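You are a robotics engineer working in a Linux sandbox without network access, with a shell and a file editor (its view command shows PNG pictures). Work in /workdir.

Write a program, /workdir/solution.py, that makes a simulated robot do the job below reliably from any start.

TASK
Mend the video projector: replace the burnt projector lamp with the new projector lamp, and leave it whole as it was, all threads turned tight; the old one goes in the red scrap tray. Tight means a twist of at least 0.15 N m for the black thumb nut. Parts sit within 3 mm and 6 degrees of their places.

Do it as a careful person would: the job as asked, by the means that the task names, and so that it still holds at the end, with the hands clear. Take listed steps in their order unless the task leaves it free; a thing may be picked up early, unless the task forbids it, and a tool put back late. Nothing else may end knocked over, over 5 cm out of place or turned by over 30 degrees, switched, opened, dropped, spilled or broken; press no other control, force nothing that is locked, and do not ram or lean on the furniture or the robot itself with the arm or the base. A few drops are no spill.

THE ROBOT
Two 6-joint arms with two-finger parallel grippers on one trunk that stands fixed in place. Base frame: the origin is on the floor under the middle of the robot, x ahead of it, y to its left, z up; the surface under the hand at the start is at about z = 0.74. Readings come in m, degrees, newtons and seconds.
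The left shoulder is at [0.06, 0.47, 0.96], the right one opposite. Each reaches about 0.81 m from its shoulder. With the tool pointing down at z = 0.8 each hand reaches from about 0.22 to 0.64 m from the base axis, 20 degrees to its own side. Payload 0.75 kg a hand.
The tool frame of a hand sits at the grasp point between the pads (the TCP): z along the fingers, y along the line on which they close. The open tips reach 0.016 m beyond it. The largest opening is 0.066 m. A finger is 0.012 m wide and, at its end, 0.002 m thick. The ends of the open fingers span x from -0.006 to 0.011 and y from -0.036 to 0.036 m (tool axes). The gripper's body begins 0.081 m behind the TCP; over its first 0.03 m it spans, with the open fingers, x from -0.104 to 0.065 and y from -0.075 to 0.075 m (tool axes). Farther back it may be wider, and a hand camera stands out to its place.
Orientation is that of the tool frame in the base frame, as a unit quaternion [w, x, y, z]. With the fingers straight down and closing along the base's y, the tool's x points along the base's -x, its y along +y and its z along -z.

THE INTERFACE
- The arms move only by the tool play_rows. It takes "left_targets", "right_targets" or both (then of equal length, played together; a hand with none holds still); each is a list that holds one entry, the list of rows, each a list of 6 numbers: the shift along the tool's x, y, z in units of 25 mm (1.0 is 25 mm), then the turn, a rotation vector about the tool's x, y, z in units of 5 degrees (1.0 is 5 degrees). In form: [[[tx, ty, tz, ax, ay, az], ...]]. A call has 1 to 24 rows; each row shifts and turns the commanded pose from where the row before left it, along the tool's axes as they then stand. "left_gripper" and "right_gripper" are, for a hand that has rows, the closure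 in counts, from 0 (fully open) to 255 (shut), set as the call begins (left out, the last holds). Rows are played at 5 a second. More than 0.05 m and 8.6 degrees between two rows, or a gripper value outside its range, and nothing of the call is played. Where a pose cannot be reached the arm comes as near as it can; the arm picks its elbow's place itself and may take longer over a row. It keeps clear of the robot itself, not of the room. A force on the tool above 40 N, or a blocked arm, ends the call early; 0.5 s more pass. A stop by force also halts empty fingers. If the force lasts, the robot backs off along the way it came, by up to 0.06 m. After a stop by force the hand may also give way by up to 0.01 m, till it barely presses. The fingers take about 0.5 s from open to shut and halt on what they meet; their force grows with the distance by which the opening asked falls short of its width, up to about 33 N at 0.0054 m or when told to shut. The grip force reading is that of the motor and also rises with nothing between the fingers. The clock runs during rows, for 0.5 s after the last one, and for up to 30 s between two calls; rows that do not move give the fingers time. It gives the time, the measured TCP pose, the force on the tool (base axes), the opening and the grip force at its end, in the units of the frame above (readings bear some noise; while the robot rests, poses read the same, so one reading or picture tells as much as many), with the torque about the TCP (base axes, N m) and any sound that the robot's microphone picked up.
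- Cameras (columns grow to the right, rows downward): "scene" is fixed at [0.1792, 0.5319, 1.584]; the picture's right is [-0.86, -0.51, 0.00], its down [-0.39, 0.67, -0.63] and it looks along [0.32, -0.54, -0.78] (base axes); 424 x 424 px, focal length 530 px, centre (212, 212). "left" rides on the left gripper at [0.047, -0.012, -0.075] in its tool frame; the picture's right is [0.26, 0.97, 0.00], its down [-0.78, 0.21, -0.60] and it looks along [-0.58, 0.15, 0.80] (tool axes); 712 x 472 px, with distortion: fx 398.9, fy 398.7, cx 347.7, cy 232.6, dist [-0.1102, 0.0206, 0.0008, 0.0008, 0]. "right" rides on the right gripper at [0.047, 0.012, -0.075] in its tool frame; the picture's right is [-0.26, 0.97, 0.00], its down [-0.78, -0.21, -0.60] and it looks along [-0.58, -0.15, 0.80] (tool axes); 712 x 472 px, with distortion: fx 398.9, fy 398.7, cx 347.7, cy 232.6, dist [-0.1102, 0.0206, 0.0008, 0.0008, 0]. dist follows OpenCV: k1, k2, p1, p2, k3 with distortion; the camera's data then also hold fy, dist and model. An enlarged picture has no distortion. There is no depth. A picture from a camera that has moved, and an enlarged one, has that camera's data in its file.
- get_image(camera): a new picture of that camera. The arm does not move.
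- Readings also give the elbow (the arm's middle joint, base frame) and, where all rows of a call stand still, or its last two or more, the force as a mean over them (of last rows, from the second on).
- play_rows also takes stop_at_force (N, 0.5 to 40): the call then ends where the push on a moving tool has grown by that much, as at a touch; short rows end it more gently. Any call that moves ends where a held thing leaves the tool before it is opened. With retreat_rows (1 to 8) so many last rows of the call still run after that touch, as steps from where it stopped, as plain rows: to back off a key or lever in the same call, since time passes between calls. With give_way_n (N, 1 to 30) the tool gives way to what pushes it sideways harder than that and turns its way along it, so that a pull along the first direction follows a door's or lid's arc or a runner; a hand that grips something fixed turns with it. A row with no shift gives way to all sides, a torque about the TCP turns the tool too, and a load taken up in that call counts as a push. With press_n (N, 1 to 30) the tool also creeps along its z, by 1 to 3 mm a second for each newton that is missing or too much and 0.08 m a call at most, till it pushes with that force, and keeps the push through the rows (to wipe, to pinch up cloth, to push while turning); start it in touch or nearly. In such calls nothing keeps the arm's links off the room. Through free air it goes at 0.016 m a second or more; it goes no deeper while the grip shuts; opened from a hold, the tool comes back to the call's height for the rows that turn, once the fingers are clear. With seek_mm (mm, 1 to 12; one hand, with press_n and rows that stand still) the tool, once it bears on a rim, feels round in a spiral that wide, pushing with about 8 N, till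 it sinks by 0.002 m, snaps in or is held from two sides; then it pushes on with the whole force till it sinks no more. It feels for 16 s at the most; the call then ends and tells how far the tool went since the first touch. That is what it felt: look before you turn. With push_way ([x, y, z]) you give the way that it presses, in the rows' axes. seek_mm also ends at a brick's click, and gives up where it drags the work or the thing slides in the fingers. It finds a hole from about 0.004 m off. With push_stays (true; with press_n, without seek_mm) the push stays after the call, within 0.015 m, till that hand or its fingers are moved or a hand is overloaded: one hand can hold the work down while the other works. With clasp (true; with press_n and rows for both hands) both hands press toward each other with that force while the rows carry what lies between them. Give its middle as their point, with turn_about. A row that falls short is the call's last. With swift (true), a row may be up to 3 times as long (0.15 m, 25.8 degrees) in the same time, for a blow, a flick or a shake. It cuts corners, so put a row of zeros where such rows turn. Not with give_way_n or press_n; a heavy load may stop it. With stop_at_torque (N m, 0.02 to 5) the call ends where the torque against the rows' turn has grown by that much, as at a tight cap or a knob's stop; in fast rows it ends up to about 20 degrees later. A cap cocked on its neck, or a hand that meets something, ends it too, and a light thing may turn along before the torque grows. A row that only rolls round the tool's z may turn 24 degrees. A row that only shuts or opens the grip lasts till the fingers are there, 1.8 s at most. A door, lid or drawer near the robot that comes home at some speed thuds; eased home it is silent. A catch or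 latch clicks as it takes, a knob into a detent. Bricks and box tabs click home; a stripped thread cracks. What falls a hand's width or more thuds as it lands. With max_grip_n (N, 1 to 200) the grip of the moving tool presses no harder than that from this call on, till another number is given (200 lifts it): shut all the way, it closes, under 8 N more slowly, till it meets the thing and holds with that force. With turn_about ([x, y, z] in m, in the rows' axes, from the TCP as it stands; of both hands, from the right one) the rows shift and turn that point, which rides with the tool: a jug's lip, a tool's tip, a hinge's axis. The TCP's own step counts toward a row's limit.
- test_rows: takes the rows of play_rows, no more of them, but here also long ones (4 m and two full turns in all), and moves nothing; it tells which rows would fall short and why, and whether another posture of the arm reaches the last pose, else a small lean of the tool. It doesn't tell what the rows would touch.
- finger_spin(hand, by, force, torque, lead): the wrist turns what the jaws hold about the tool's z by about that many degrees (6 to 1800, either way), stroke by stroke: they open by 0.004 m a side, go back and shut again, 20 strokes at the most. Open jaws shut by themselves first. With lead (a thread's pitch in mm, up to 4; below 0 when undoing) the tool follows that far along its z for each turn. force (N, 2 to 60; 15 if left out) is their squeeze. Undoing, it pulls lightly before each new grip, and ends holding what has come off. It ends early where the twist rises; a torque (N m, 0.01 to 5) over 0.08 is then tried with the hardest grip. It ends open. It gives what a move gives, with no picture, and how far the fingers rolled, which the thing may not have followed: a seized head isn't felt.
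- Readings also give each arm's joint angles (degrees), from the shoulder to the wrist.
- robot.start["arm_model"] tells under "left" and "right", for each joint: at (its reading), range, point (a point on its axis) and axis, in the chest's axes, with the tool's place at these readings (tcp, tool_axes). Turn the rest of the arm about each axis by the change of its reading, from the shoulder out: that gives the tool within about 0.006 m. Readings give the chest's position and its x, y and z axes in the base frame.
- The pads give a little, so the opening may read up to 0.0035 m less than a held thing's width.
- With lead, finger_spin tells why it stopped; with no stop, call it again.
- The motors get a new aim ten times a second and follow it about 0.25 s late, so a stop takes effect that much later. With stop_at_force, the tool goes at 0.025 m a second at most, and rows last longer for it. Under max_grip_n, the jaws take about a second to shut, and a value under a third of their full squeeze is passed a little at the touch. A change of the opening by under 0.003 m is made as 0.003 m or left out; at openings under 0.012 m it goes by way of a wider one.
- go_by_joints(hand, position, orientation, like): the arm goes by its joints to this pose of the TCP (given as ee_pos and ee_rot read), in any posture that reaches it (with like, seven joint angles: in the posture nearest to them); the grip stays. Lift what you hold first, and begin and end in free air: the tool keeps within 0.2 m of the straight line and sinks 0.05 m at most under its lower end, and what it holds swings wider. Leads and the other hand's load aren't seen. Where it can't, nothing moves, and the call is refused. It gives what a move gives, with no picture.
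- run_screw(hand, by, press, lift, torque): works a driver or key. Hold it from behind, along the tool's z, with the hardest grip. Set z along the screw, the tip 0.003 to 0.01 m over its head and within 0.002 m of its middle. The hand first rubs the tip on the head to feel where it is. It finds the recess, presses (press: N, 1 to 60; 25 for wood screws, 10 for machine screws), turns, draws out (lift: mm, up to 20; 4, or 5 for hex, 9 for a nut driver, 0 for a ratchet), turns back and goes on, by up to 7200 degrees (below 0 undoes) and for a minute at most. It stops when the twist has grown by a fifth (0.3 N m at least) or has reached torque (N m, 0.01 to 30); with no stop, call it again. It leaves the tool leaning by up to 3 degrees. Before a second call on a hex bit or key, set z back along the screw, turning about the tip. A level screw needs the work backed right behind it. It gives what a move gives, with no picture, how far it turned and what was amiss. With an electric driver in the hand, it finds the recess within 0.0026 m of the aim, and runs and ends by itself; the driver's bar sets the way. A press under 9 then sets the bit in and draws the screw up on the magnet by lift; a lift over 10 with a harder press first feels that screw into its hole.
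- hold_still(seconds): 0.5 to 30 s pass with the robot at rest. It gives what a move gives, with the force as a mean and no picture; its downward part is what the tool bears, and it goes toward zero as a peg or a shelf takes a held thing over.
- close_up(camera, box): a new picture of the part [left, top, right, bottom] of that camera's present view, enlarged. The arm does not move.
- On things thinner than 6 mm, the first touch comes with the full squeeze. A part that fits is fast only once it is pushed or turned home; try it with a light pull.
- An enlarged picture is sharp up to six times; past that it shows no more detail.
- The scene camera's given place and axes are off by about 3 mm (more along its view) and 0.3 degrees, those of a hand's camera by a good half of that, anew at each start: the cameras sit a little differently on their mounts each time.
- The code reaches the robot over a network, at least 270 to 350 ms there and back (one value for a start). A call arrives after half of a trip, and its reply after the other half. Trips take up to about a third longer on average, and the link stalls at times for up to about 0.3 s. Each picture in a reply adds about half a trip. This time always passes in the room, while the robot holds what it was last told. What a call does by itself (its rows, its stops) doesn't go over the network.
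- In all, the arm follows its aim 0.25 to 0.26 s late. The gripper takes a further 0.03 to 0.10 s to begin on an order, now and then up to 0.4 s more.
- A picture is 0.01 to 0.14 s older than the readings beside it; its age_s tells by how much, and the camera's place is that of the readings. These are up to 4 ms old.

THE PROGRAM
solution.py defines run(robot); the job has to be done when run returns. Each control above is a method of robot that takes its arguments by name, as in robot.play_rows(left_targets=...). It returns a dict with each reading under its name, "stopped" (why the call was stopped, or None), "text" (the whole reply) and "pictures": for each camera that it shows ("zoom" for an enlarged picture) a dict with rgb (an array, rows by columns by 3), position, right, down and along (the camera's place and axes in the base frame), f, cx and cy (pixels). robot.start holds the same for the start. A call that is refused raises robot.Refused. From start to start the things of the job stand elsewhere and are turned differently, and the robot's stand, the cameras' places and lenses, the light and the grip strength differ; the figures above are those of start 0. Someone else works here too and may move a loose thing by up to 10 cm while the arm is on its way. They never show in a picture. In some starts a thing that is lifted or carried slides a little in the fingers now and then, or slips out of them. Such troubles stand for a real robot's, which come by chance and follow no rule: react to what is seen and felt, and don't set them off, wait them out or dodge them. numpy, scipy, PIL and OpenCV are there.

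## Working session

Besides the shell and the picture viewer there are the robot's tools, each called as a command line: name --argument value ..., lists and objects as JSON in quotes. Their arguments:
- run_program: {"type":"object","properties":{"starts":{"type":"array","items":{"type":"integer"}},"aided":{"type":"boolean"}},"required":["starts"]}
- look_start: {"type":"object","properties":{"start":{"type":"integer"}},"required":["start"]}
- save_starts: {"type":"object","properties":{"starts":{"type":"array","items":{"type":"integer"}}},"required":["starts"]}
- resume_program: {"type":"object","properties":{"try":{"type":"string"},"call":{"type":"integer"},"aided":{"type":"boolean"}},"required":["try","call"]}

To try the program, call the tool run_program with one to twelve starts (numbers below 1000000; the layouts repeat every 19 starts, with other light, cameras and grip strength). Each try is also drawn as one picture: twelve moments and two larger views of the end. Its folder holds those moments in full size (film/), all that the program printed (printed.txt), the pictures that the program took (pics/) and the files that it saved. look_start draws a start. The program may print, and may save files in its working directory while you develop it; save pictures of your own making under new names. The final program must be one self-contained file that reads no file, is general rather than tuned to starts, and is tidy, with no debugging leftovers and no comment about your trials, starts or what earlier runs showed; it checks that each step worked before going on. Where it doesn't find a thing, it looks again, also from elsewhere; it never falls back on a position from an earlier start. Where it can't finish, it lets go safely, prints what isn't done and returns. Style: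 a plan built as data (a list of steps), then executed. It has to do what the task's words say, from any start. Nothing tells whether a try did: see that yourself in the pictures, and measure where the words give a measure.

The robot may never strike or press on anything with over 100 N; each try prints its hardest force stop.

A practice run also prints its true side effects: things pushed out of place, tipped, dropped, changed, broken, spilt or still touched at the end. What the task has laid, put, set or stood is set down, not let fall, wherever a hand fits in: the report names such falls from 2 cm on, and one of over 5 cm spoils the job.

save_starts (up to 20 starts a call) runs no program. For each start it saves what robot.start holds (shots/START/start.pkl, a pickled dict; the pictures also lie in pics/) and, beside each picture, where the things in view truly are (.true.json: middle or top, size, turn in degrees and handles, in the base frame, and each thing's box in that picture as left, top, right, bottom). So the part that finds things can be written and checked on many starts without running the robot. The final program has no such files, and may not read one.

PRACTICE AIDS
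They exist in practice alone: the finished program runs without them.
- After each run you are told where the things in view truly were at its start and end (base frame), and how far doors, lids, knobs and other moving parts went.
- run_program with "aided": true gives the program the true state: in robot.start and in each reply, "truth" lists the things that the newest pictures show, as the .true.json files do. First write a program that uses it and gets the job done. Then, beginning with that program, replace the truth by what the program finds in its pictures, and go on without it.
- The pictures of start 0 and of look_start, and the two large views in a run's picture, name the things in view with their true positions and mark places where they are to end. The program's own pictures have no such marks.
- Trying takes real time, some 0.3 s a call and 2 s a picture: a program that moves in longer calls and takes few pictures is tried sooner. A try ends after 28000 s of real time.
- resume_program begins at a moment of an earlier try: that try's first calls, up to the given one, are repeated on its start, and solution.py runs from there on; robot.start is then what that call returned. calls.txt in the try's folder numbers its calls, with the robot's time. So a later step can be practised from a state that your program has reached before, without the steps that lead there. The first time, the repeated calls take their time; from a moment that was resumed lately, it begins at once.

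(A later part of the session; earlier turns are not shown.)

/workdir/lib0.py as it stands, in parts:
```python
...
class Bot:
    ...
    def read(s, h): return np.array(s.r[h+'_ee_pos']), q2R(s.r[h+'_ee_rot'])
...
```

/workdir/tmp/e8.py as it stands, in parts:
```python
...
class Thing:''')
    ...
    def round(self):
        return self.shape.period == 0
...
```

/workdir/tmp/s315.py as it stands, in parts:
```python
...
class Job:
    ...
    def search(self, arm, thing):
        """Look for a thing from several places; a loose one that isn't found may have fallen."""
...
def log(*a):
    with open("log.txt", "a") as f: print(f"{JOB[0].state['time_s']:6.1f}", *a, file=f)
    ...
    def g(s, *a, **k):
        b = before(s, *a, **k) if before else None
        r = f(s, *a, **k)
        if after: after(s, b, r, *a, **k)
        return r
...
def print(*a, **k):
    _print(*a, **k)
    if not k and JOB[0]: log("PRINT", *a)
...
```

```bash
cd /workdir; grep -v -e '!!' -e settle runs/028_start315/log.txt | cut -c1-230 | sed 's/; the commanded pose is now the measured one//; s/stopped in row . (.* hand)//'
```

```text
 929.8 ===== 10 fit ['cover']
 929.8   grip cover ('left', 15, 0)
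 929.8   grip cover ('left', 15, 0)
 934.9 v069 sight l cover 1.00/282 1.00/282 OK err [-0.9 -4.5 -0.4][-1.9  0.5 -0.5] moved [ 0.4 -0.7] -0.5
 937.3 v070 sight l cover 0.99/254 0.99/254 OK err [-0.9 -4.5 -0.0][-1.8  0.4 -0.5] moved [-0.6 -0.3] -0.3
 945.4   sink 3 [-0.2  0.3 -0.3][-0.3 -0.0  0.0] F [0.3, -0.2, 3.7]
 949.0 v071 load cover 0.98/193 change [0.4 0.1 0.0][-0.2 -0.1  0.0]
 957.7 v072 sight l projector 0.80/28 0.44/17 OK err [-4.1 -8.3 -0.4][-2.4 -0.1 -1.4] moved [0.0 0.0] -0.0
 957.7 v072 load cover 0.99/143 change [0.0 0.0 0.0][0.0 0.0 0.0]
 963.5 v073 load cover 0.99/143 change [0.0 0.0 0.0][0.0 0.0 0.0]
 963.5 v073 sight l projector 0.93/52 0.98/54 OK err [-4.6 -6.5 -0.5][-2.6 -0.2 -1.3] moved [0.0 0.0] 0.0
 963.5 TRIAL [2.0 0.0]
 988.0   sink 8 [ 1.9 -1.6 14.5][-1.5 -0.3  0.2] F [4.3, -6.6, 7.9]
 996.9   SEEK 10.0 in 9s [-6.2  4.9 -4.5][-4.6 -0.4  0.7] F [-4.5, 7.4, -0.8] : it sank and bears again, or is held from two sides
 996.9   after [-2.1  1.5 10.2][-6.1 -0.7  1.0]
1003.1 v074 load cover 1.00/144 change [-0.1 -0.3 -0.8][0.7 0.3 0.1]
1003.1 v074 sight l projector 1.00/75 1.00/75 OK err [-4.5 -5.6 -0.6][-2.7 -0.3 -1.3] moved [0.0 0.0] -0.0
1003.1 TRIAL [-1.5  1.4]
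1017.1   sink 8 [-0.5 -1.0 -0.2][ 0.2 -0.4 -0.6] F [2.2, -3.7, 11.4]
1022.0 v075 load cover 1.00/144 change [0.0 0.0 0.0][0.0 0.0 0.0]
1022.0 v075 sight l projector 0.93/53 0.43/9 OK err [-4.6 -4.5 -0.6][-2.8 -0.4 -1.2] moved [-0.0  0.0] 0.0
1022.0 TRIAL [ 0.2 -2.5]
1036.8   sink 6 [ 1.5 -1.5 14.7][-0.7 -0.7  0.1] F [3.2, -6.0, 10.0]
1053.9   SEEK 14.3 in 17s [ 2.2 -1.9 -0.4][-0.0 -0.2  0.9] F [4.0, -5.2, 10.9] chest axes: [[1.0, 0.0, 0.0002], [0.0, 1.0, 0.0], [-0.0002, 0.0, 1.0]]
1053.9   after [ 4.0 -5.9 14.3][-0.7 -0.9  1.0]
1059.2 v076 load cover 1.00/144 change [-0.2  0.2 -0.6][-0.3 -0.2 -0.2]
1059.2 v076 sight l projector 0.96/54 0.96/54 OK err [-4.6 -4.8 -0.6][-2.8 -0.3 -1.0] moved [-0.0  0.0] -0.0
1059.2 TRIAL [1.5 2.0]
1079.0   sink 5 [ 1.8 -0.9 14.7][-0.5 -0.4  0.2] F [1.8, -4.3, 8.7]
1096.0   SEEK 10.9 in 17s [-2.0  0.7 -3.8][-1.8 -0.0  2.2] F [-0.6, -0.2, 7.6] chest axes: [[1.0, 0.0, 0.0001], [0.0, 1.0, -0.0001], [-0.0001, 0.0001, 1.0]]
1096.0   after [ 1.4  1.2 11.0][-2.2 -0.4  2.4]
1102.3 v077 load cover 1.00/143 change [-0.3 -0.5 -0.3][ 1.0 -0.4  0.1]
1102.3 v077 sight l projector 0.95/74 1.00/78 OK err [-4.1 -5.0 -0.6][-2.9 -0.2 -1.1] moved [0.0 0.0] 0.0
1102.3 TRIAL [-3.0 -0.5]
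1115.7   sink 3 [ 0.5  1.1 14.3][-0.3  0.6  0.3] F [3.4, -5.6, 8.2]
1119.3   SEEK -0.5 in 4s [  0.7  -0.1 -14.8][-0.5 -0.5 -0.6] F [3.0, -6.8, 3.9] : it sank and bears again, or is held from two sides
1119.3   after [-1.6  0.3 -0.5][-0.8  0.1 -0.3]
1124.8 v078 load cover 1.00/142 change [-0.2  0.2  0.0][-0.4 -0.5  0.3]
1124.8 v078 sight l projector 0.98/62 0.98/62 OK err [-4.2 -4.9 -0.6][-2.9 -0.2 -1.1] moved [ 0.0 -0.0] -0.0
1124.8 TRIAL [ 3.0 -1.9]
1134.1   sink 4 [ 0.8 -1.6 14.7][-0.4 -0.6 -0.1] F [4.5, -8.8, 9.0]
1151.1   SEEK 14.4 in 17s [ 3.3 -0.9 -0.2][0.2 0.1 1.1] F [-4.5, 7.6, 4.8] chest axes: [[1.0, 0.0, 0.0001], [0.0, 1.0, 0.0], [-0.0001, 0.0, 1.0]]
1151.1   after [ 7.0 -4.3 14.5][-0.2 -0.5  0.9]
1155.8 v079 load cover 1.00/142 change [0.0 0.0 0.0][0.0 0.0 0.0]
1155.8 v079 sight l projector 0.93/57 0.93/57 OK err [-4.3 -4.3 -0.6][-2.9 -0.2 -0.9] moved [0.0 0.0] 0.0
1155.8 TRIAL [-1.8  6.8]
1175.2   sink 5 [ 1.2 -1.2 14.7][-0.7 -1.0 -0.2] F [2.8, -3.8, 8.9]
1193.7   SEEK 1.3 in 18s [ -2.4  -2.2 -13.3][-3.1 -0.6 -1.4] F [3.3, -5.3, 3.0] : it sank and bears again, or is held from two sides
1193.7   after [-2.8  2.2  1.4][-3.7 -1.6 -1.6]
1197.0 v080 sight l projector 0.78/21 0.30/10 OK err [-4.5 -4.1 -0.6][-2.9 -0.2 -1.1] moved [0.0 0.0] 0.0
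1197.0 v080 load cover 1.00/142 change [0.1 0.3 0.1][-0.6  0.3  0.4]
1200.5 v081 load cover 0.99/141 change [0.0 0.0 0.0][0.0 0.0 0.0]
1200.5 v081 sight l projector 1.00/74 1.00/74 OK err [-3.9 -4.3 -0.5][-2.8 -0.1 -0.8] moved [ 0.0 -0.0] 0.0
1210.0   sink 4 [ 0.8 -1.2 14.8][-0.4 -1.1 -0.2] F [3.6, -5.8, 8.1]
1212.8 v082 load cover 1.00/142 change [0.0 0.0 0.0][0.0 0.0 0.0]
1212.8 v082 sight l projector 0.98/53 0.45/9 OK err [-3.7 -4.5 -0.6][-2.9 -0.2 -0.8] moved [0.0 0.0] 0.0
1226.2   sink 5 [ 1.8 -1.8 14.9][-0.1 -1.0  0.1] F [-0.5, -0.4, 7.3]
1229.0 v083 load cover 1.00/142 change [-0.0 -0.1 -0.0][ 0.1 -0.0 -0.6]
1229.0 v083 sight l projector 0.96/53 0.26/23 OK err [-3.8 -4.0 -0.7][-3.0 -0.2 -0.7] moved [-0.0  0.0] 0.0
1245.3   sink 6 [ 1.9 -0.9 14.7][-0.4 -1.1  0.4] F [-1.0, -0.8, 8.4]
1248.1 v084 load cover 1.00/141 change [0.0 0.0 0.0][0.0 0.0 0.0]
1248.1 v084 sight l projector 0.96/53 0.28/23 OK err [-3.7 -4.3 -0.7][-3.0 -0.1 -0.8] moved [0.0 0.0] -0.0
1260.3   sink 6 [ 1.6 -0.7 14.6][-0.6 -0.2  0.1] F [-0.1, -1.2, 9.3]
1263.1 v085 load cover 1.00/141 change [0.0 0.0 0.0][0.0 0.0 0.0]
1263.1 v085 sight l projector 0.96/53 0.96/53 OK err [-4.0 -3.9 -0.6][-3.0 -0.1 -0.8] moved [ 0.0 -0.0] 0.0
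1282.9   sink 5 [ 1.6 -1.5 14.5][-0.6 -0.7  0.2] F [3.9, -4.5, 9.0]
1285.7 v086 load cover 1.00/141 change [0.0 0.0 0.0][0.0 0.0 0.0]
1285.7 v086 sight l projector 0.97/59 0.97/59 OK err [-3.6 -4.2 -0.7][-3.0 -0.1 -0.8] moved [0.0 0.0] 0.0
1300.5   sink 5 [ 0.9 -0.7 14.8][-0.1 -0.9 -0.1] F [4.0, -6.6, 9.0]
1303.3 v087 load cover 1.00/142 change [0.0 0.0 0.0][0.0 0.0 0.0]
1303.3 v087 sight l projector 0.96/48 0.96/48 OK err [-3.7 -3.6 -0.6][-3.0 -0.1 -0.8] moved [-0.0  0.0] -0.0
1326.2   sink 10 [ 0.1 -0.5 -0.5][-0.1 -0.3 -0.1] F [-3.8, 3.8, 8.0]
1332.7 v088 sight l cover 0.93/243 0.93/243 OK err [-2.7 -4.6 -0.5][-3.0  0.2 -0.9] moved [0.0 0.0] 0.0
1332.7 v088 sight l projector 0.83/124 0.82/123 OK err [-1.7 -4.8 -0.4][-3.0  0.2 -0.6] moved [0.0 0.0] 0.0
1332.7 v088 stands cover 0.96/174 [ 0.4 -0.9  0.0][-0.2 -0.0  0.3]
1332.7 ===== 11 fit ['right nut']
1332.7   grip right nut ('right', 3, 0)
1332.7   grip right nut ('right', 3, 0)
1343.3 v089 sight r right nut 0.99/77 0.99/77 OK err [-7.5 -1.5  1.5][ 2.2  0.2 -1.1] moved [0.5 0.1] -0.1
1345.7 v090 sight r right nut 0.94/73 0.94/73 OK err [-7.5 -1.5  1.4][ 2.2  0.2 -1.1] moved [-0.5  0.0] -0.0
1352.7   sink 3 [-0.6 -1.4 -0.8][0.5 0.3 0.3] F [-0.5, -0.5, 2.4]
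1356.4 v091 load right nut 0.93/41 change [-0.1 -0.0  1.2][ 0.0 -0.0  0.0]
1364.4 v092 sight r cover 0.59/78 0.62/80 FAIL err [-7.5 -1.5  1.4][ 2.2  0.2 -1.1] moved [0.0 0.0] 0.0
1367.2 v093 sight r cover 0.70/89 0.55/89 FAIL err [-7.5 -1.5  1.4][ 2.2  0.2 -1.1] moved [0.0 0.0] 0.0
1371.1 v094 sight r cover 0.85/159 0.30/91 OK err [-5.1  3.6  1.8][ 1.8 -0.0 -1.7] moved [ 0.0 -0.0] 0.0
1376.3 v095 sight r cover 0.67/87 0.66/85 OK err [-7.2 -0.1  2.1][ 2.3 -0.1 -1.8] moved [-0.0  0.0] -0.0
1376.3 v095 load right nut 1.00/43 change [0.0 0.0 0.0][0.0 0.0 0.0]
1378.5 v096 load right nut 1.00/44 change [0.0 0.0 0.0][0.0 0.0 0.0]
1378.5 v096 sight r cover 0.59/72 0.58/71 FAIL err [-7.2 -0.1  2.1][ 2.3 -0.1 -1.8] moved [0.0 0.0] 0.0
1378.5 TRIAL [2.0 0.0]
1395.1   sink 6 [1.1 1.3 5.1][ 0.2 -0.6  0.3] F [4.5, 3.7, 11.9]
1412.1   SEEK 0.5 in 17s [ 2.3  6.0 -4.6][ 0.8 -0.6 -0.8] F [-2.0, -3.9, 7.6] chest axes: [[1.0, 0.0, 0.0001], [0.0, 1.0, -0.0001], [-0.0001, 0.0001, 1.0]]
1412.1   after [5.7 7.5 0.6][ 0.9 -1.3 -0.5]
1417.5 v097 load right nut 0.95/41 change [0.0 0.0 0.0][0.0 0.0 0.0]
1417.5 v097 sight r cover 0.62/72 0.62/72 OK err [-7.0 -0.4  2.2][ 2.3 -0.2 -1.7] moved [0.0 0.0] 0.0
1417.5 TRIAL [-1.5  1.4]
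1438.1   sink 7 [ 1.0 -0.1 -1.0][ 0.8  0.7 -0.4] F [-1.0, 0.0, 7.6]
1442.0 v098 load right nut 0.98/42 change [0.0 0.0 0.0][0.0 0.0 0.0]
1442.0 v098 sight r cover 0.62/77 0.62/77 OK err [-5.3 -1.3  2.2][ 2.3 -0.3 -1.4] moved [ 0.0 -0.0] 0.0
1442.0 TRIAL [ 0.2 -2.5]
1455.4   sink 6 [0.7 0.9 5.3][-0.2  0.2 -0.2] F [-2.0, -3.1, 8.1]
1472.5   SEEK 5.2 in 17s [-1.4 -2.5 -0.1][ 0.4 -0.1  0.8] F [-2.1, -1.6, 5.7] chest axes: [[1.0, 0.0, 0.0001], [0.0, 1.0, -0.0001], [-0.0001, 0.0001, 1.0]]
1472.5   after [-0.5 -4.0  5.2][0.2 0.1 0.6]
1477.0 v099 load right nut 0.95/41 change [0.0 0.0 0.0][0.0 0.0 0.0]
1477.0 v099 sight r cover 0.56/68 0.57/69 FAIL err [-5.3 -1.3  2.2][ 2.3 -0.3 -1.4] moved [0.0 0.0] 0.0
1477.0 TRIAL [1.5 2.0]
1488.7   sink 5 [0.6 0.7 5.1][ 1.2 -0.1 -0.1] F [2.4, 3.5, 9.8]
1494.0   SEEK -0.7 in 5s [-3.1 -1.8 -5.8][ 0.4 -0.2  0.4] F [-2.6, -2.6, -0.8] : it sank and bears again, or is held from two sides
1494.0   after [-0.9  1.0 -0.7][ 1.6 -0.3  0.2]
1499.5 v100 load right nut 0.98/43 change [0.0 0.0 0.0][0.0 0.0 0.0]
1499.5 v100 sight r cover 0.58/71 0.60/74 FAIL err [-5.3 -1.3  2.2][ 2.3 -0.3 -1.4] moved [0.0 0.0] 0.0
1499.5 TRIAL [-3.0 -0.5]
1510.2   sink 6 [ 0.3  0.8 -0.7][0.1 0.2 0.1] F [3.3, 3.1, 7.6]
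1513.0 v101 load right nut 0.98/42 change [0.0 0.0 0.0][0.0 0.0 0.0]
1513.0 v101 sight r cover 0.55/69 0.56/70 FAIL err [-5.3 -1.3  2.2][ 2.3 -0.3 -1.4] moved [0.0 0.0] 0.0
1513.0 TRIAL [ 3.0 -1.9]
1530.0   sink 6 [2.6 2.3 1.7][ 0.8 -0.6  0.2] F [2.4, 3.0, 8.3]
1534.8   SEEK -6.1 in 5s [ 1.2  1.3 -7.8][ 0.6 -0.9 -0.0] F [-1.4, -1.7, 1.1] : it sank and bears again, or is held from two sides
1534.8   after [ 7.0  1.9 -6.0][ 1.4 -1.5  0.2]
1540.8 v102 load right nut 0.95/41 change [0.0 0.0 0.0][0.0 0.0 0.0]
1540.8 v102 sight r cover 0.60/76 0.63/80 FAIL err [-5.3 -1.3  2.2][ 2.3 -0.3 -1.4] moved [0.0 0.0] 0.0
1540.8 TRIAL [-1.8  6.8]
1552.9   sink 5 [1.0 0.4 1.7][ 0.5 -0.2 -0.0] F [2.2, 1.7, 7.3]
1559.9   SEEK -6.4 in 7s [ 2.9  5.5 -8.1][ 0.3 -0.4 -0.1] F [-2.7, -3.4, -0.5] : it sank and bears again, or is held from two sides
1559.9   after [ 2.2 12.8 -6.4][ 0.8 -0.6 -0.2]
1563.9 v103 sight r cover 0.71/98 0.71/98 OK err [-0.2 -4.6  2.0][ 2.2 -0.3  0.2] moved [0.0 0.0] 0.0
1563.9 v103 load right nut 1.00/43 change [0.0 0.0 0.0][0.0 0.0 0.0]
1566.2 v104 load right nut 1.00/43 change [0.0 0.0 0.0][0.0 0.0 0.0]
1566.2 v104 sight r cover 0.58/71 0.60/74 FAIL err [-0.2 -4.6  2.0][ 2.2 -0.3  0.2] moved [0.0 0.0] 0.0
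1578.2   sink 7 [-1.5  0.1 -0.6][ 0.1 -0.1  0.3] F [0.1, -0.6, 6.8]
1583.3 v105 sight r cover 0.86/211 0.86/212 OK err [ 0.1 -4.9  2.0][ 2.2 -0.1  0.6] moved [-0.0  0.0] -0.0
1583.3 v105 stands right nut 0.87/68 [-0.7  0.6 -1.4][-0.0 -0.0  0.0]
1583.3 ===== 12 fit ['left nut']
1583.3   grip left nut ('left', 0, 0)
1583.3   grip left nut ('left', 0, 0)
1593.2 v106 sight l left nut 0.99/77 1.00/78 OK err [-1.7 -4.8  0.2][-3.0  0.2 -0.6] moved [-0.3  1.8] 0.6
1595.6 v107 sight l left nut 0.99/77 1.00/78 OK err [-1.7 -4.8  0.5][-3.0  0.2 -0.6] moved [-0.1 -0.1] 0.0
1604.0   sink 3 [ 0.8 -1.1  0.0][-0.2 -0.1  0.2] F [0.3, 0.3, 1.5]
1607.7 v108 load left nut 1.00/40 change [-0.5 -0.0  1.1][ 0.0  0.0 -0.0]
1614.8 v109 sight l cover 0.70/99 0.73/103 OK err [0.0 0.2 1.8][-3.3  0.1  1.5] moved [-0.0 -0.0] -0.0
1616.7 v110 sight l cover 0.50/60 0.73/85 FAIL err [0.0 0.2 1.8][-3.3  0.1  1.5] moved [0.0 0.0] 0.0
1619.5 v111 sight l cover 0.88/76 0.43/74 OK err [ 1.1 -2.6  1.8][-3.4  0.1  1.5] moved [-0.0 -0.0] 0.0
1623.2 v112 sight l cover 0.68/82 0.68/82 OK err [0.0 0.4 1.7][-3.3 -0.1  1.7] moved [-0.0  0.0] 0.0
1623.2 v112 load left nut 1.00/40 change [0.0 0.0 0.0][0.0 0.0 0.0]
1626.6 v113 load left nut 0.95/38 change [0.0 0.0 0.0][0.0 0.0 0.0]
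1626.6 v113 sight l cover 0.72/81 0.72/81 OK err [-0.1  0.3  1.4][-3.3 -0.1  1.7] moved [-0.0  0.0] 0.0
1626.6 TRIAL [2.0 0.0]
1638.5   sink 6 [-1.9  0.4 -0.9][-0.1  0.5  0.0] F [-2.1, 0.8, 8.8]
1639.9 v114 load left nut 0.90/36 change [0.0 0.0 0.0][0.0 0.0 0.0]
1639.9 v114 sight l cover 0.79/90 0.80/91 OK err [1.4 0.1 1.7][-3.3 -0.1  1.8] moved [0.0 0.0] 0.0
1639.9 TRIAL [-1.5  1.4]
1654.4   sink 7 [ 1.4 -0.6 -0.3][0.1 0.8 0.1] F [1.8, -2.7, 8.1]
1658.5 v115 load left nut 0.95/38 change [0.0 0.0 0.0][0.0 0.0 0.0]
1658.5 v115 sight l cover 0.69/79 0.75/86 OK err [2.7 0.1 1.5][-3.2 -0.1  1.8] moved [ 0.0 -0.0] 0.0
1658.5 TRIAL [ 0.2 -2.5]
1671.3   sink 4 [ 0.6 -0.7  5.8][-0.2 -0.4 -0.0] F [1.3, -0.9, 7.6]
1677.9   SEEK -0.2 in 7s [-0.5  3.3 -6.0][0.3 0.8 0.2] F [-0.1, -0.5, 0.4] : it sank and bears again, or is held from two sides
1677.9   after [-0.0  0.3 -0.2][0.1 0.4 0.2]
1680.5 v116 load left nut 0.97/39 change [0.0 0.0 0.0][0.0 0.0 0.0]
1680.5 v116 sight l cover 0.76/84 0.76/84 OK err [ 4.2 -0.1  1.7][-3.2 -0.2  1.7] moved [ 0.0 -0.0] -0.0
1680.5 TRIAL [1.5 2.0]
1694.2   sink 7 [-1.2 -1.5  0.0][0.6 0.2 0.1] F [0.8, -1.8, 10.6]
1696.8 v117 load left nut 0.95/38 change [0.0 0.0 0.0][0.0 0.0 0.0]
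1696.8 v117 sight l cover 0.80/90 0.80/90 OK err [5.1 0.0 1.4][-3.1 -0.2  1.6] moved [ 0.0 -0.0] 0.0
1696.8 TRIAL [-3.0 -0.5]
1705.8   sink 3 [ 0.1 -1.0  5.9][ 0.2  1.1 -0.1] F [4.1, -4.4, 8.6]
1722.8   SEEK 5.6 in 17s [ 1.7  0.3 -0.3][-0.0  0.3  0.6] F [-8.1, 9.5, 7.3] chest axes: [[1.0, 0.0, 0.0002], [0.0, 1.0, 0.0], [-0.0002, 0.0, 1.0]]
1722.8   after [-1.2 -1.2  5.6][0.2 1.4 0.5]
1725.4 v118 load left nut 0.93/37 change [0.0 0.0 0.0][0.0 0.0 0.0]
1725.4 v118 sight l cover 0.73/83 0.75/85 OK err [ 5.2 -0.4  1.6][-3.1 -0.3  1.6] moved [0.0 0.0] -0.0
1725.4 TRIAL [ 3.0 -1.9]
1739.8   sink 5 [-0.0 -0.7  6.1][0.1 0.1 0.1] F [0.6, -1.4, 9.3]
1745.6   SEEK -0.0 in 6s [-3.0  2.9 -6.1][-0.3 -0.6  0.2] F [-1.9, 1.2, -0.1] : it sank and bears again, or is held from two sides
1745.6   after [ 0.2  0.2 -0.1][-0.1 -0.5  0.4]
1749.8 v119 load left nut 0.97/39 change [0.0 0.0 0.0][0.0 0.0 0.0]
1749.8 v119 sight l cover 0.73/88 0.74/89 OK err [ 6.4 -0.2  1.2][-3.1 -0.3  1.6] moved [ 0.0 -0.0] 0.0
1749.8 TRIAL [-1.8  6.8]
1761.7   sink 5 [ 1.4 -0.9  5.5][-0.0 -0.4 -0.0] F [3.1, -2.3, 10.9]
1775.7   SEEK -6.0 in 14s [-10.0   4.6 -11.5][-0.2 -0.1  0.4] F [-1.2, 1.7, 0.8] : it sank and bears again, or is held from two sides
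1775.7   after [-10.4  10.3  -6.0][-0.2 -0.5  0.3]
1779.8 v120 sight l cover 0.76/108 0.77/109 OK err [ 6.6 -0.3  1.3][-3.1 -0.3  1.3] moved [0.0 0.0] 0.0
1779.8 v120 load left nut 1.00/39 change [0.0 0.0 0.0][0.0 0.0 0.0]
1783.6 v121 load left nut 0.95/38 change [0.0 0.0 0.0][0.0 0.0 0.0]
1783.6 v121 sight l cover 0.79/89 0.79/89 OK err [ 6.9 -0.5  1.2][-3.1 -0.3  1.5] moved [-0.0  0.0] -0.0
1793.0   sink 6 [ 0.2  0.1 -0.3][ 0.1 -0.4 -0.2] F [1.1, -1.8, 10.5]
1798.1 v122 sight l cover 0.83/197 0.84/199 OK err [ 6.7 -0.2  1.4][-3.1 -0.3  1.3] moved [0.0 0.0] 0.0
1798.1 v122 stands left nut 0.94/73 [ 0.3  0.1 -1.0][ 0.0  0.0 -0.0]
1798.1 DONE
```

```bash
cd /workdir; awk '$1>1200 && $1<1330' runs/028_start315/trace.txt | cut -c1-190
```

```text
1200.5 l steer<settle<insert      n 3 z 906.0 off [-0.3 -0.5 -0.6][-0.2  0.1 -0.0] aim-q  0.23 -1.04 -0.21 -0.22  0.42  0.26 F [  8 -12  -1] w11.1 M-0.03
1202.7 l move<settle<insert       n 3 z 898.7 off [ 0.3 -0.7  7.2][-0.4 -0.4  0.4] aim-q  0.16 -0.75  0.66  0.09 -0.42 -0.01 F [ 3 -3 -1] w11.1 M-0.03
1204.3 l steer<settle<insert      n 4 z 891.5 off [ 0.2 -0.4 -0.8][-0.1 -0.0 -0.4] aim-q  0.19  0.40  0.41 -0.01 -0.05 -0.22 F [ 1 -2  2] w11.1 M0.02
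1205.7 l steer<sink<insert        n 3 z 888.1 off [-0.4 -0.0  0.9][0.0 0.1 0.0] aim-q  0.16  0.42  0.56 -0.05 -0.29  0.40 F [0 0 1] w11.1 M-0.06
1207.2 l steer<sink<insert        n 3 z 885.2 off [-0.4 -0.4 -0.2][-0.0  0.1 -0.0] aim-q  0.14  0.35  0.67 -0.14 -0.37  0.45 F [ 1 -1  2] w11.1 M-0.04
1208.5 l steer<sink<insert        n 3 z 884.2 off [ 0.6 -0.9  1.7][-0.2 -0.5 -0.0] aim-q  0.05  0.51  0.59  0.16 -0.06  0.30 F [ 5 -6  8] w11.1 M-0.09
1210.0 l steer<sink<insert        n 3 z 884.2 off [-0.0 -0.1  2.8][-0.2 -0.3 -0.1] aim-q -0.00  1.03  0.07  0.34  0.32  0.29 F [ 4 -6  8] w11.1 M-0.08
1211.6 l move<lift_to<insert      n 4 z 903.8 off [-0.4  1.8 -7.7][ 0.5  0.1 -0.2] aim-q  0.16 -0.70 -1.57  0.06  0.84 -0.41 F [ 1 -2 -4] w11.1 M0.08
1212.8 l move<lift_to<insert      n 2 z 911.7 off [ 0.1 -0.2  0.2][ 0.1 -0.1  0.0] aim-q  0.11 -0.85 -1.27  0.22  0.63 -0.31 F [ 0 -1 -3] w11.1 M0.10
1215.2 l move<settle<insert       n 4 z 896.2 off [-1.8 -2.5  4.7][-0.3  0.0  0.1] aim-q -0.06  0.37  0.10  0.05 -0.09  0.22 F [0 2 0] w11.1 M0.03
1216.6 l steer<settle<insert      n 3 z 894.6 off [ 0.9 -1.2  2.0][-0.4 -0.3 -0.1] aim-q -0.05  0.48  0.24 -0.15  0.16  0.31 F [-2  2  0] w11.1 M-0.03
1217.8 l steer<settle<insert      n 2 z 892.8 off [-0.1  1.5 -1.7][0.4 0.2 0.2] aim-q -0.00  0.34  0.20 -0.06  0.07  0.19 F [-1  3  0] w11.1 M-0.03
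1219.0 l steer<settle<insert      n 2 z 892.5 off [ 0.3  0.2 -0.3][ 0.1 -0.1 -0.2] aim-q -0.02  0.36  0.09  0.29 -0.02 -0.24 F [0 0 0] w11.1 M0.01
1220.5 l steer<sink<insert        n 3 z 889.4 off [-1.0 -1.1  1.9][-0.4  0.2  0.1] aim-q -0.05  0.49  0.24 -0.05 -0.12  0.26 F [-1  2  0] w11.1 M-0.03
1221.9 l steer<sink<insert        n 3 z 884.9 off [ 0.0  0.4 -1.8][ 0.1  0.1 -0.1] aim-q -0.00  0.43  0.03 -0.31  0.04  0.35 F [-5  7  0] w11.1 M0.03
1223.3 l steer<sink<insert        n 3 z 884.9 off [-0.0  0.2  2.8][ 0.1 -0.1  0.0] aim-q -0.03  0.54  0.33 -0.23 -0.38  0.40 F [-5  8  1] w11.1 M-0.05
1224.8 l steer<sink<insert        n 3 z 884.5 off [ 0.9 -0.9  2.4][-0.3 -0.2  0.1] aim-q -0.02  0.59  0.66 -0.18 -0.39  0.32 F [-4  5  3] w11.1 M-0.05
1226.2 l steer<sink<insert        n 3 z 884.3 off [ 1.5 -1.6  2.8][-0.4 -0.6  0.1] aim-q -0.08  0.62  1.02  0.11 -0.21  0.10 F [0 0 7] w11.1 M0.03
1227.8 l move<lift_to<insert      n 4 z 904.4 off [ 0.5  1.0 -7.1][ 0.5  0.1 -0.4] aim-q  0.03 -0.84 -0.75 -0.03  0.42 -0.02 F [-1  2 -4] w11.1 M0.06
1229.0 l move<lift_to<insert      n 2 z 911.8 off [-0.1 -0.2  0.3][0.2 0.0 0.0] aim-q -0.03 -1.19 -0.02  0.09 -0.17 -0.23 F [ 0  0 -3] w11.1 M0.07
1231.3 l move<settle<insert       n 4 z 898.5 off [-1.0 -1.9  7.2][-0.6 -0.0  0.2] aim-q -0.08 -0.54  0.75 -0.09 -0.43  0.18 F [-1  0  0] w11.1 M0.02
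1233.0 l steer<settle<insert      n 4 z 890.7 off [ 0.4 -0.8 -1.9][-0.1  0.0 -0.1] aim-q -0.07  0.27  0.94 -0.34 -0.28  0.24 F [-1  1  1] w11.1 M0.03
1234.2 l steer<settle<insert      n 2 z 887.4 off [-0.8  2.5 -3.3][0.7 0.3 0.0] aim-q -0.05  0.25  0.38 -0.18 -0.22  0.22 F [-5  6  0] w11.1 M-0.05
1235.6 l steer<settle<insert      n 3 z 891.0 off [ 0.9 -0.8  0.1][-0.2 -0.3  0.0] aim-q -0.05  0.17 -0.20  0.14  0.04  0.15 F [-2  4 -1] w11.1 M-0.04
1236.8 l steer<settle<insert      n 2 z 890.7 off [-0.1 -0.3 -0.1][ 0.0  0.0 -0.3] aim-q -0.06  0.15 -0.17  0.10  0.08 -0.19 F [-5  7 -2] w11.1 M0.05
1238.2 l steer<sink<insert        n 3 z 886.5 off [-0.4  0.1 -0.3][-0.1 -0.0 -0.0] aim-q -0.08  0.31  0.15  0.08  0.14  0.35 F [0 1 0] w11.1 M-0.05
1239.6 l steer<sink<insert        n 3 z 885.5 off [ 0.0 -0.4  1.7][-0.1  0.1 -0.2] aim-q -0.05  0.31  0.50 -0.28 -0.12  0.65 F [-1 -1  1] w11.1 M-0.05
1241.0 l steer<sink<insert        n 3 z 883.9 off [ 1.4 -0.6  1.2][-0.2 -0.6  0.2] aim-q -0.09  0.44  0.36  0.12  0.32  0.30 F [ 4 -6  8] w11.1 M-0.04
1242.5 l steer<sink<insert        n 3 z 883.9 off [-0.0  0.0  2.8][-0.1 -0.2 -0.0] aim-q -0.13  0.79  0.19  0.24  0.36  0.26 F [ 4 -7  6] w11.1 M-0.01
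1243.9 l steer<sink<insert        n 3 z 884.0 off [-0.0 -0.1  2.9][-0.1 -0.1 -0.0] aim-q -0.15  1.04  0.25  0.26  0.21  0.30 F [-2  4  6] w11.1 M-0.13
1245.3 l steer<sink<insert        n 3 z 884.0 off [ 0.2 -0.0  2.8][-0.0  0.0  0.2] aim-q -0.14  1.04  0.78  0.24 -0.33  0.23 F [-1 -1  8] w11.1 M-0.10
1246.9 l move<lift_to<insert      n 4 z 903.6 off [-1.4  1.3 -7.7][ 0.7  0.7 -0.0] aim-q -0.12 -0.64 -0.71  0.07  0.27 -0.24 F [-2  2 -3] w11.1 M0.03
1248.1 l move<lift_to<insert      n 2 z 912.4 off [ 0.2 -0.2  1.1][ 0.0 -0.1  0.0] aim-q -0.15 -0.68 -0.45  0.17  0.10 -0.28 F [-2  2 -3] w11.1 M0.04
1250.6 l move<settle<insert       n 4 z 892.0 off [-0.6 -1.0  0.7][-0.1 -0.0  0.3] aim-q -0.31 -0.75  0.32  0.29 -0.13 -0.02 F [ 5 -8 -1] w11.1 M-0.03
1251.8 l steer<settle<insert      n 2 z 892.1 off [ 0.0 -0.3 -0.1][-0.1  0.1 -0.4] aim-q -0.25 -0.70  0.25 -0.15  0.22 -0.12 F [ 4 -8  0] w11.1 M0.03
1253.2 l steer<sink<insert        n 3 z 887.8 off [-0.3  0.7  0.4][0.2 0.0 0.0] aim-q -0.26  0.48  0.16 -0.08 -0.13  0.49 F [-5  7 -1] w11.1 M-0.07
1254.6 l steer<sink<insert        n 3 z 885.8 off [0.9 0.2 0.7][-0.1 -0.0  0.0] aim-q -0.17  0.48  0.30 -0.10 -0.16  0.56 F [0 0 1] w11.1 M-0.06
1256.0 l steer<sink<insert        n 3 z 884.6 off [ 1.2 -0.3  1.8][-0.2 -0.3  0.4] aim-q -0.15  0.52  0.50  0.28 -0.13  0.20 F [0 1 1] w11.1 M-0.09
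1257.5 l steer<sink<insert        n 3 z 884.0 off [ 1.0 -0.5  2.5][-0.3 -0.1 -0.4] aim-q -0.06  0.71  0.61  0.13 -0.00  0.10 F [-2  2  4] w11.1 M0.01
1258.9 l steer<sink<insert        n 3 z 884.0 off [-0.0  0.0  2.8][-0.0  0.0  0.1] aim-q -0.06  0.77  1.02  0.11 -0.48  0.71 F [-2  3  5] w11.1 M-0.12
1260.3 l steer<sink<insert        n 3 z 883.9 off [ 0.4 -0.0  2.7][-0.2 -0.1  0.3] aim-q -0.04  0.90  1.27  0.14 -0.73  0.45 F [ 0 -1  9] w11.1 M-0.08
1261.9 l move<lift_to<insert      n 4 z 902.6 off [-1.8  0.7 -8.7][ 0.7  0.6 -0.5] aim-q -0.10 -0.70 -0.52 -0.05  0.15  0.03 F [-2  2 -2] w11.1 M0.04
1263.1 l move<lift_to<insert      n 2 z 912.2 off [ 0.4 -0.3  0.9][ 0.0  0.0 -0.0] aim-q -0.08 -0.94  0.09 -0.07 -0.23 -0.18 F [-2  2 -3] w11.1 M0.05
1265.5 l move<settle<insert       n 4 z 895.6 off [ 2.0 -0.3  4.2][-0.3 -0.3  0.1] aim-q  0.34 -0.68  0.88 -0.24 -0.35  0.44 F [ 5 -6  1] w11.1 M-0.03
1266.9 l steer<settle<insert      n 3 z 888.2 off [-0.7  1.5 -3.3][ 0.3 -0.0  0.3] aim-q  0.28 -0.51 -0.08  0.26  0.10 -0.06 F [ 1 -1 -3] w11.1 M0.01
1268.2 l steer<settle<insert      n 2 z 888.0 off [-0.7 -0.2 -0.2][ 0.0  0.3 -0.5] aim-q  0.31 -0.58  0.06 -0.08 -0.07 -0.04 F [ 3 -4 -2] w11.1 M0.04
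1269.4 l steer<settle<insert      n 2 z 888.6 off [ 0.8 -0.9  0.4][-0.3 -0.2  0.1] aim-q  0.31 -0.53  0.01 -0.22  0.30  0.35 F [ 6 -6  0] w11.1 M-0.05
1270.6 l steer<settle<insert      n 2 z 888.3 off [-1.0  2.3 -0.2][0.6 0.2 0.3] aim-q  0.27 -0.49 -0.08  0.01 -0.16 -0.46 F [-3  4 -3] w11.1 M0.08
1272.0 l steer<settle<insert      n 2 z 890.4 off [-0.1 -1.6  2.0][-0.2 -0.0 -0.3] aim-q  0.22 -0.60  0.50  0.05 -0.56 -0.10 F [ 1  0 -2] w11.1 M0.06
1273.2 l steer<settle<insert      n 2 z 890.3 off [ 0.5 -0.4 -0.2][-0.3 -0.2  0.4] aim-q  0.24 -0.45  0.16 -0.13  0.12  0.02 F [ 3 -5  0] w11.1 M-0.04
1274.4 l steer<settle<insert      n 2 z 885.8 off [-0.2  0.9 -4.4][ 0.3 -0.0 -0.2] aim-q  0.23 -0.45 -0.71  0.04  0.78 -0.55 F [  7 -10  -1] w11.1 M0.09
1275.8 l steer<settle<insert      n 3 z 892.9 off [-0.2 -0.5  2.2][ 0.2  0.1 -0.3] aim-q  0.21 -0.68 -0.51  0.13 -0.01 -0.03 F [-1  3 -3] w11.1 M0.06
1277.2 l steer<sink<insert        n 3 z 889.9 off [ 0.1 -1.1  2.1][-0.5 -0.1  0.1] aim-q  0.20  0.69  0.05 -0.20  0.13  0.37 F [0 1 1] w11.1 M-0.08
1278.7 l steer<sink<insert        n 3 z 884.9 off [ 0.3  0.4 -1.7][ 0.0 -0.0  0.1] aim-q  0.23  0.70 -0.29 -0.15  0.44  0.19 F [ 1 -2  1] w11.1 M-0.06
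1280.1 l steer<sink<insert        n 3 z 883.9 off [ 0.5 -0.4  1.9][-0.2 -0.3  0.3] aim-q  0.20  0.86 -0.29  0.02  0.55 -0.19 F [ 2 -1  3] w11.1 M-0.05
1281.5 l steer<sink<insert        n 3 z 883.8 off [ 0.3 -0.4  2.7][ 0.0  0.0 -0.0] aim-q  0.20  0.76  0.41 -0.02 -0.03 -0.02 F [0 1 4] w11.1 M-0.02
1282.9 l steer<sink<insert        n 3 z 883.9 off [ 0.5 -0.6  2.9][-0.1 -0.4 -0.1] aim-q  0.13  0.93  0.56  0.21 -0.06  0.04 F [ 4 -4  9] w11.1 M-0.05
1284.5 l move<lift_to<insert      n 4 z 901.9 off [-1.6  1.0 -9.5][ 0.7  0.6 -0.3] aim-q  0.16 -0.85 -1.04 -0.10  0.51 -0.20 F [ 1 -1 -4] w11.1 M0.06
1285.7 l move<lift_to<insert      n 2 z 912.2 off [ 0.2 -0.3  0.8][ 0.0 -0.1  0.0] aim-q  0.14 -0.93 -0.75 -0.01  0.35 -0.28 F [ 1 -4 -3] w11.1 M-0.00
1288.1 l move<settle<insert       n 4 z 893.8 off [-2.6 -1.4  2.4][ 0.1 -0.1 -0.2] aim-q -0.16  0.48 -0.33  0.03  0.04  0.21 F [-6 10 -2] w11.1 M-0.05
1289.3 l steer<settle<insert      n 2 z 894.4 off [-0.3 -1.9 -0.1][-0.5  0.3 -0.1] aim-q -0.12  0.34 -0.03 -0.48  0.19  0.31 F [ 2 -3  0] w11.1 M-0.07
1290.6 l steer<settle<insert      n 2 z 894.3 off [ 0.5  1.5 -0.4][ 0.4 -0.2  0.3] aim-q -0.12  0.34 -0.13 -0.10  0.22  0.05 F [-1  3  0] w11.1 M-0.08
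1291.8 l steer<settle<insert      n 2 z 894.4 off [0.1 0.7 0.2][ 0.3  0.1 -0.2] aim-q -0.10  0.20  0.19  0.14 -0.40 -0.17 F [-7  9 -2] w11.1 M0.04
1293.0 l steer<settle<insert      n 2 z 894.7 off [0.1 0.0 0.3][-0.1 -0.1  0.0] aim-q -0.11  0.40 -0.15  0.21 -0.11  0.34 F [-4  6 -1] w11.1 M-0.04
1294.6 l steer<sink<insert        n 4 z 893.3 off [ 1.2 -1.6  4.9][-0.6 -0.4  0.0] aim-q -0.10  0.57  0.41  0.20 -0.17  0.36 F [ 1 -1  1] w11.1 M-0.08
1296.2 l steer<sink<insert        n 4 z 884.5 off [ 0.3 -0.0 -3.1][-0.2 -0.1 -0.0] aim-q -0.06  0.71 -0.46  0.21  0.76  0.16 F [ 5 -7  4] w11.1 M-0.04
1297.6 l steer<sink<insert        n 3 z 884.4 off [ 0.2 -0.2  2.8][-0.1 -0.1  0.3] aim-q -0.09  0.76 -0.05  0.28  0.39 -0.07 F [-4  3  2] w11.1 M-0.02
1299.0 l steer<sink<insert        n 3 z 884.4 off [ 0.5 -0.2  2.8][-0.1 -0.1 -0.2] aim-q -0.05  0.86  0.30  0.24  0.12 -0.35 F [ 2 -2  5] w11.1 M0.11
1300.5 l steer<sink<insert        n 3 z 884.1 off [ 0.8 -0.6  2.6][-0.2 -0.3 -0.0] aim-q -0.06  0.95  0.58  0.34  0.04  0.31 F [ 4 -7  9] w11.1 M-0.13
1302.1 l move<lift_to<insert      n 4 z 901.9 off [-2.1  1.5 -9.5][ 0.9  0.9 -0.4] aim-q -0.03 -0.84 -0.91 -0.09  0.26  0.07 F [ 1  1 -3] w11.1 M0.07
1303.3 l move<lift_to<insert      n 2 z 912.6 off [-0.3 -0.5  1.2][ 0.0 -0.1  0.0] aim-q -0.11 -0.88 -0.62  0.01  0.04 -0.32 F [ 0  0 -3] w11.1 M0.07
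1305.8 l move<settle<insert       n 4 z 890.9 off [-0.4 -1.1 -0.5][ 0.2 -0.2  0.1] aim-q -0.23 -1.19  0.32  0.24 -0.23  0.07 F [  9 -12   0] w11.1 M-0.06
1307.0 l steer<settle<insert      n 2 z 891.3 off [-0.7  0.1  0.3][-0.1  0.1 -0.5] aim-q -0.23 -0.83 -0.30 -0.12  0.36 -0.13 F [  9 -12  -1] w11.1 M0.01
1308.2 l steer<settle<insert      n 2 z 891.2 off [ 0.1  0.8 -0.3][-0.0  0.1  0.3] aim-q -0.17 -0.75 -0.49 -0.17  0.39  0.25 F [ 6 -8 -1] w11.1 M-0.05
1309.5 l steer<settle<insert      n 2 z 891.8 off [ 0.6 -0.3  0.6][-0.1 -0.4 -0.2] aim-q -0.20 -0.62 -0.70  0.09  0.53 -0.29 F [  7 -10  -1] w11.1 M0.05
1310.7 l steer<settle<insert      n 2 z 891.7 off [-0.9  1.0  0.1][0.4 0.3 0.0] aim-q -0.22 -0.76 -0.37  0.26  0.04 -0.17 F [ 2 -3 -3] w11.1 M0.03
1311.9 l steer<settle<insert      n 2 z 892.0 off [-0.1 -0.1  0.1][-0.3  0.1  0.2] aim-q -0.16 -0.55 -0.73  0.02  0.18  0.27 F [ 2 -3 -2] w11.1 M-0.06
1313.3 l steer<sink<insert        n 3 z 891.1 off [ 1.0 -1.8  3.6][-0.6 -0.3  0.1] aim-q -0.15  0.69 -0.34 -0.28  0.32  0.18 F [ 1 -3  1] w11.1 M0.02
1314.7 l steer<sink<insert        n 3 z 889.1 off [ 1.4 -0.4  2.3][-0.1 -0.5  0.3] aim-q -0.18  0.64  0.10  0.11  0.18 -0.14 F [0 0 0] w11.1 M0.08
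1316.1 l steer<sink<insert        n 3 z 884.5 off [-0.3  0.5 -1.3][ 0.3  0.3 -0.5] aim-q -0.14  0.48  0.20  0.17 -0.04 -0.13 F [-2  3  1] w11.1 M0.02
1317.6 l steer<sink<insert        n 3 z 881.9 off [-0.1 -0.1  0.2][-0.0 -0.1  0.0] aim-q -0.16  0.55  0.09  0.20  0.07  0.41 F [ 2 -2  1] w11.1 M-0.12
1319.0 l steer<sink<insert        n 3 z 881.1 off [-0.0 -0.5  2.0][-0.1  0.0 -0.0] aim-q -0.16  0.58  0.40  0.12 -0.17  0.50 F [ 0 -2  2] w11.1 M-0.07
1320.6 l steer<sink<insert        n 4 z 873.9 off [-0.2  0.1 -0.1][-0.1  0.1 -0.0] aim-q -0.12  0.69  0.20 -0.04 -0.04  0.54 F [0 1 2] w11.1 M-0.09
1322.0 l steer<sink<insert        n 3 z 870.5 off [-0.0 -0.1 -0.6][ 0.0  0.0 -0.0] aim-q -0.12  0.64  0.18 -0.04  0.03  0.52 F [0 0 2] w11.1 M-0.05
1323.4 l steer<sink<insert        n 3 z 869.0 off [0.3 0.1 1.3][-0.0 -0.0  0.0] aim-q -0.09  0.66  0.38 -0.06 -0.18  0.61 F [-1  1  4] w11.1 M-0.10
1324.8 l steer<sink<insert        n 3 z 868.9 off [0.1 0.0 2.7][-0.1 -0.1 -0.1] aim-q -0.09  0.95  0.32 -0.04 -0.23  0.76 F [-6  8  6] w11.1 M-0.09
1326.2 l steer<sink<insert        n 3 z 868.9 off [-0.0  0.0  2.8][0.1 0.0 0.1] aim-q -0.12  0.95  0.86 -0.01 -0.87  0.78 F [-4  4  8] w11.1 M-0.16
1327.8 l fingers<let_go<insert    n 4 z 869.2 off [2.2 2.4 0.3][ 0.2 -0.1  0.4] aim-q  0.14  1.00  0.26  0.19 -0.33  0.61 F [-3  6  4] w37.7 M-0.12
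1329.9 l move<lift_to<rise        n 6 z 903.7 off [ -1.5   0.0 -13.5][ 0.6  0.8 -0.3] aim-q  0.14  0.12 -1.20 -0.14  0.56 -0.25 F [-3  3 -2] w38.1 M0.04
```

```bash
cd /workdir; cat > tmp/ins.py <<'EOF'
import glob,re,numpy as np
num=r'-?\d+\.\d'
for step,name in ((10,'cover'),(11,'R'),(13,'L')):
  print('==',name)
  for r in sorted(glob.glob('runs/02[456]_start*')):
    try: L=open(r+'/log.txt').read()
    except: continue
    m=re.search(rf'===== {step} .*?(?======|\Z)',L,re.S)
    if not m: continue
    ls=m.group(0).split('\n'); g=[l for l in ls if '  grip' in l]
    s=[l for l in ls if '  sink' in l][1:]
    v=[[float(x) for x in re.findall(num,l.split('sink')[1])[:3]] for l in s]
    n=int(r.split('start')[1])
    out=f"{n} L{n%19:2d} {g[-1].split('(')[1][:-1] if g else '':18s}"+' '.join(f"({a:.1f},{b:.1f},{c:.1f})" for a,b,c in v[:4])+(f' ..{len(v)}' if len(v)>4 else '')
    if step==10:
        e=[l for l in ls if 'sight' in l and 'projector' in l and 'OK' in l]
        if len(e)>1:
            a,b=[np.array([float(x) for x in re.findall(num,l.split('err')[1])[:6]]) for l in e[-2:]]
            out+=f"  n={re.findall(r'/(\d+)',e[-2])[0]} d={np.round(b-a,1)}"
    else:
        e=[l for l in ls if 'stands' in l]
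        out+='  '+(e[-1].split('nut')[1].split('][')[0] if e else '')
    print(out)
EOF
python3 tmp/ins.py
```

```text
== cover
210 L 1 'right', 3, 0     (-1.7,-0.6,1.0) (0.7,-0.8,-0.1)  n=37 d=[-1.   0.8  0.  -0.2 -0.1 -0.2]
212 L 3 'right', 0, 0     (0.5,-0.1,-1.0) (0.5,0.9,14.8) (1.7,0.2,-0.5)  n=64 d=[ 0.1  0.5  0.1 -0.2 -0.2  0. ]
215 L 6 'right', 0, 0     (0.5,0.2,0.1) (0.4,0.7,0.1)  n=35 d=[ 0.  -0.2  0.3 -0.2 -0.1  0.1]
216 L 7 'right', 0, 0     (-1.1,-1.2,0.3) (0.4,-0.2,0.4)  n=27 d=[-0.2 -0.8  0.   0.3  0.   0.2]
227 L18 'right', 3, 0     (-1.4,0.2,-0.9) (0.8,0.2,-0.1)  n=36 d=[-0.1  0.9  0.2 -0.1  0.   0. ]
300 L15 'right', 6, 0     (-0.7,0.5,-0.4)  n=39 d=[ 0.3 -1.   0.4  0.6 -0.1  0.2]
301 L16 'right', 0, 0     (0.1,0.7,0.4)  n=6 d=[ 0.4 -0.8 -0.3  0.6  0.1  0.1]
302 L17 'right', 9, 0     (-0.5,1.6,-0.7)  n=58 d=[-0.2 -2.4  0.7  0.7  0.   0.6]
303 L18 'right', 6, 0     (-0.2,-0.7,0.1)  n=57 d=[-0.1  0.5 -0.3  0.   0.   0.1]
304 L 0 'right', 9, 0     (0.5,0.6,0.4)  n=68 d=[ 0.   0.2 -1.1  0.3 -0.1 -0.2]
305 L 1 'right', 6, 0     (0.6,0.6,-0.2)  n=48 d=[ 0.   0.4  0.4 -0.1  0.1 -0.3]
306 L 2 'right', 6, 0     (-0.1,-0.1,0.4)  n=54 d=[ 0.9  0.4 -0.3 -0.1 -0.1 -0.2]
307 L 3 'right', 0, 0     (0.1,0.4,4.9) (1.5,1.0,-0.0)  n=50 d=[-0.6  0.6  0.1 -0.3 -0.2  0. ]
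308 L 4 'right', 6, 0     (1.6,0.7,0.8)  n=54 d=[-0.2  0.8 -0.3 -0.1  0.  -0.5]
309 L 5 'left', 0, 0      (0.2,-0.7,-0.5)  n=38 d=[ 0.3  0.1  0.  -0.3  0.2 -0.5]
310 L 6 'right', 0, 0     (0.5,0.6,12.8) (0.7,0.6,0.3)  n=43 d=[ 0.4 -0.5 -0.2  0.  -0.1  0. ]
311 L 7 'right', 0, 0     (-0.3,1.1,0.3)  n=54 d=[-0.1 -0.5 -0.2  0.3  0.   0.1]
315 L11 'left', 15, 0     (0.5,-0.6,14.8) (0.6,-1.1,14.6) (0.8,-1.1,14.6) (0.4,-0.4,14.5) ..18  n=43 d=[ 1.4  0.3  0.4 -0.1  0.4  0.2]
316 L12 'left', 12, 0     (0.8,-0.5,0.4)  n=79 d=[-0.3 -1.  -0.5  0.3  0.1 -0.2]
319 L15 'right', 9, 0     (0.3,1.5,-0.0)  n=62 d=[-0.5 -0.4  0.2  0.3  0.   0. ]
320 L16 'right', 0, 0     (0.6,1.6,-0.7)  n=57 d=[-0.9 -1.6  0.5  0.4 -0.1  0.1]
322 L18 'right', 6, 0     (0.5,1.2,0.1)  n=52 d=[-0.4 -0.1  0.3  0.  -0.1 -0.1]
328 L 5 'left', 0, 0      (0.3,-0.3,12.1) (1.1,-1.3,14.8) (0.3,0.5,-0.3)  n=57 d=[ 2.  -0.1  0.2 -0.2 -0.2  0. ]
== R
210 L 1 'right', 0, 0     (-0.5,1.2,0.5) (0.8,1.0,-0.7)   0.81/63 [0.4 0.7 0.5Traceback (most recent call last):
  File "/workdir/tmp/ins.py", line 14, in <module>
    out=f"{n} L{n%19:2d} {g[-1].split('(')[1][:-1] if g else '':18s}"+' '.join(f"({a:.1f},{b:.1f},{c:.1f})" for a,b,c in v[:4])+(f' ..{len(v)}' if len(v)>4 else '')
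                          ~~~~~~~~~~~~~~~~^^^
IndexError: list index out of range
```

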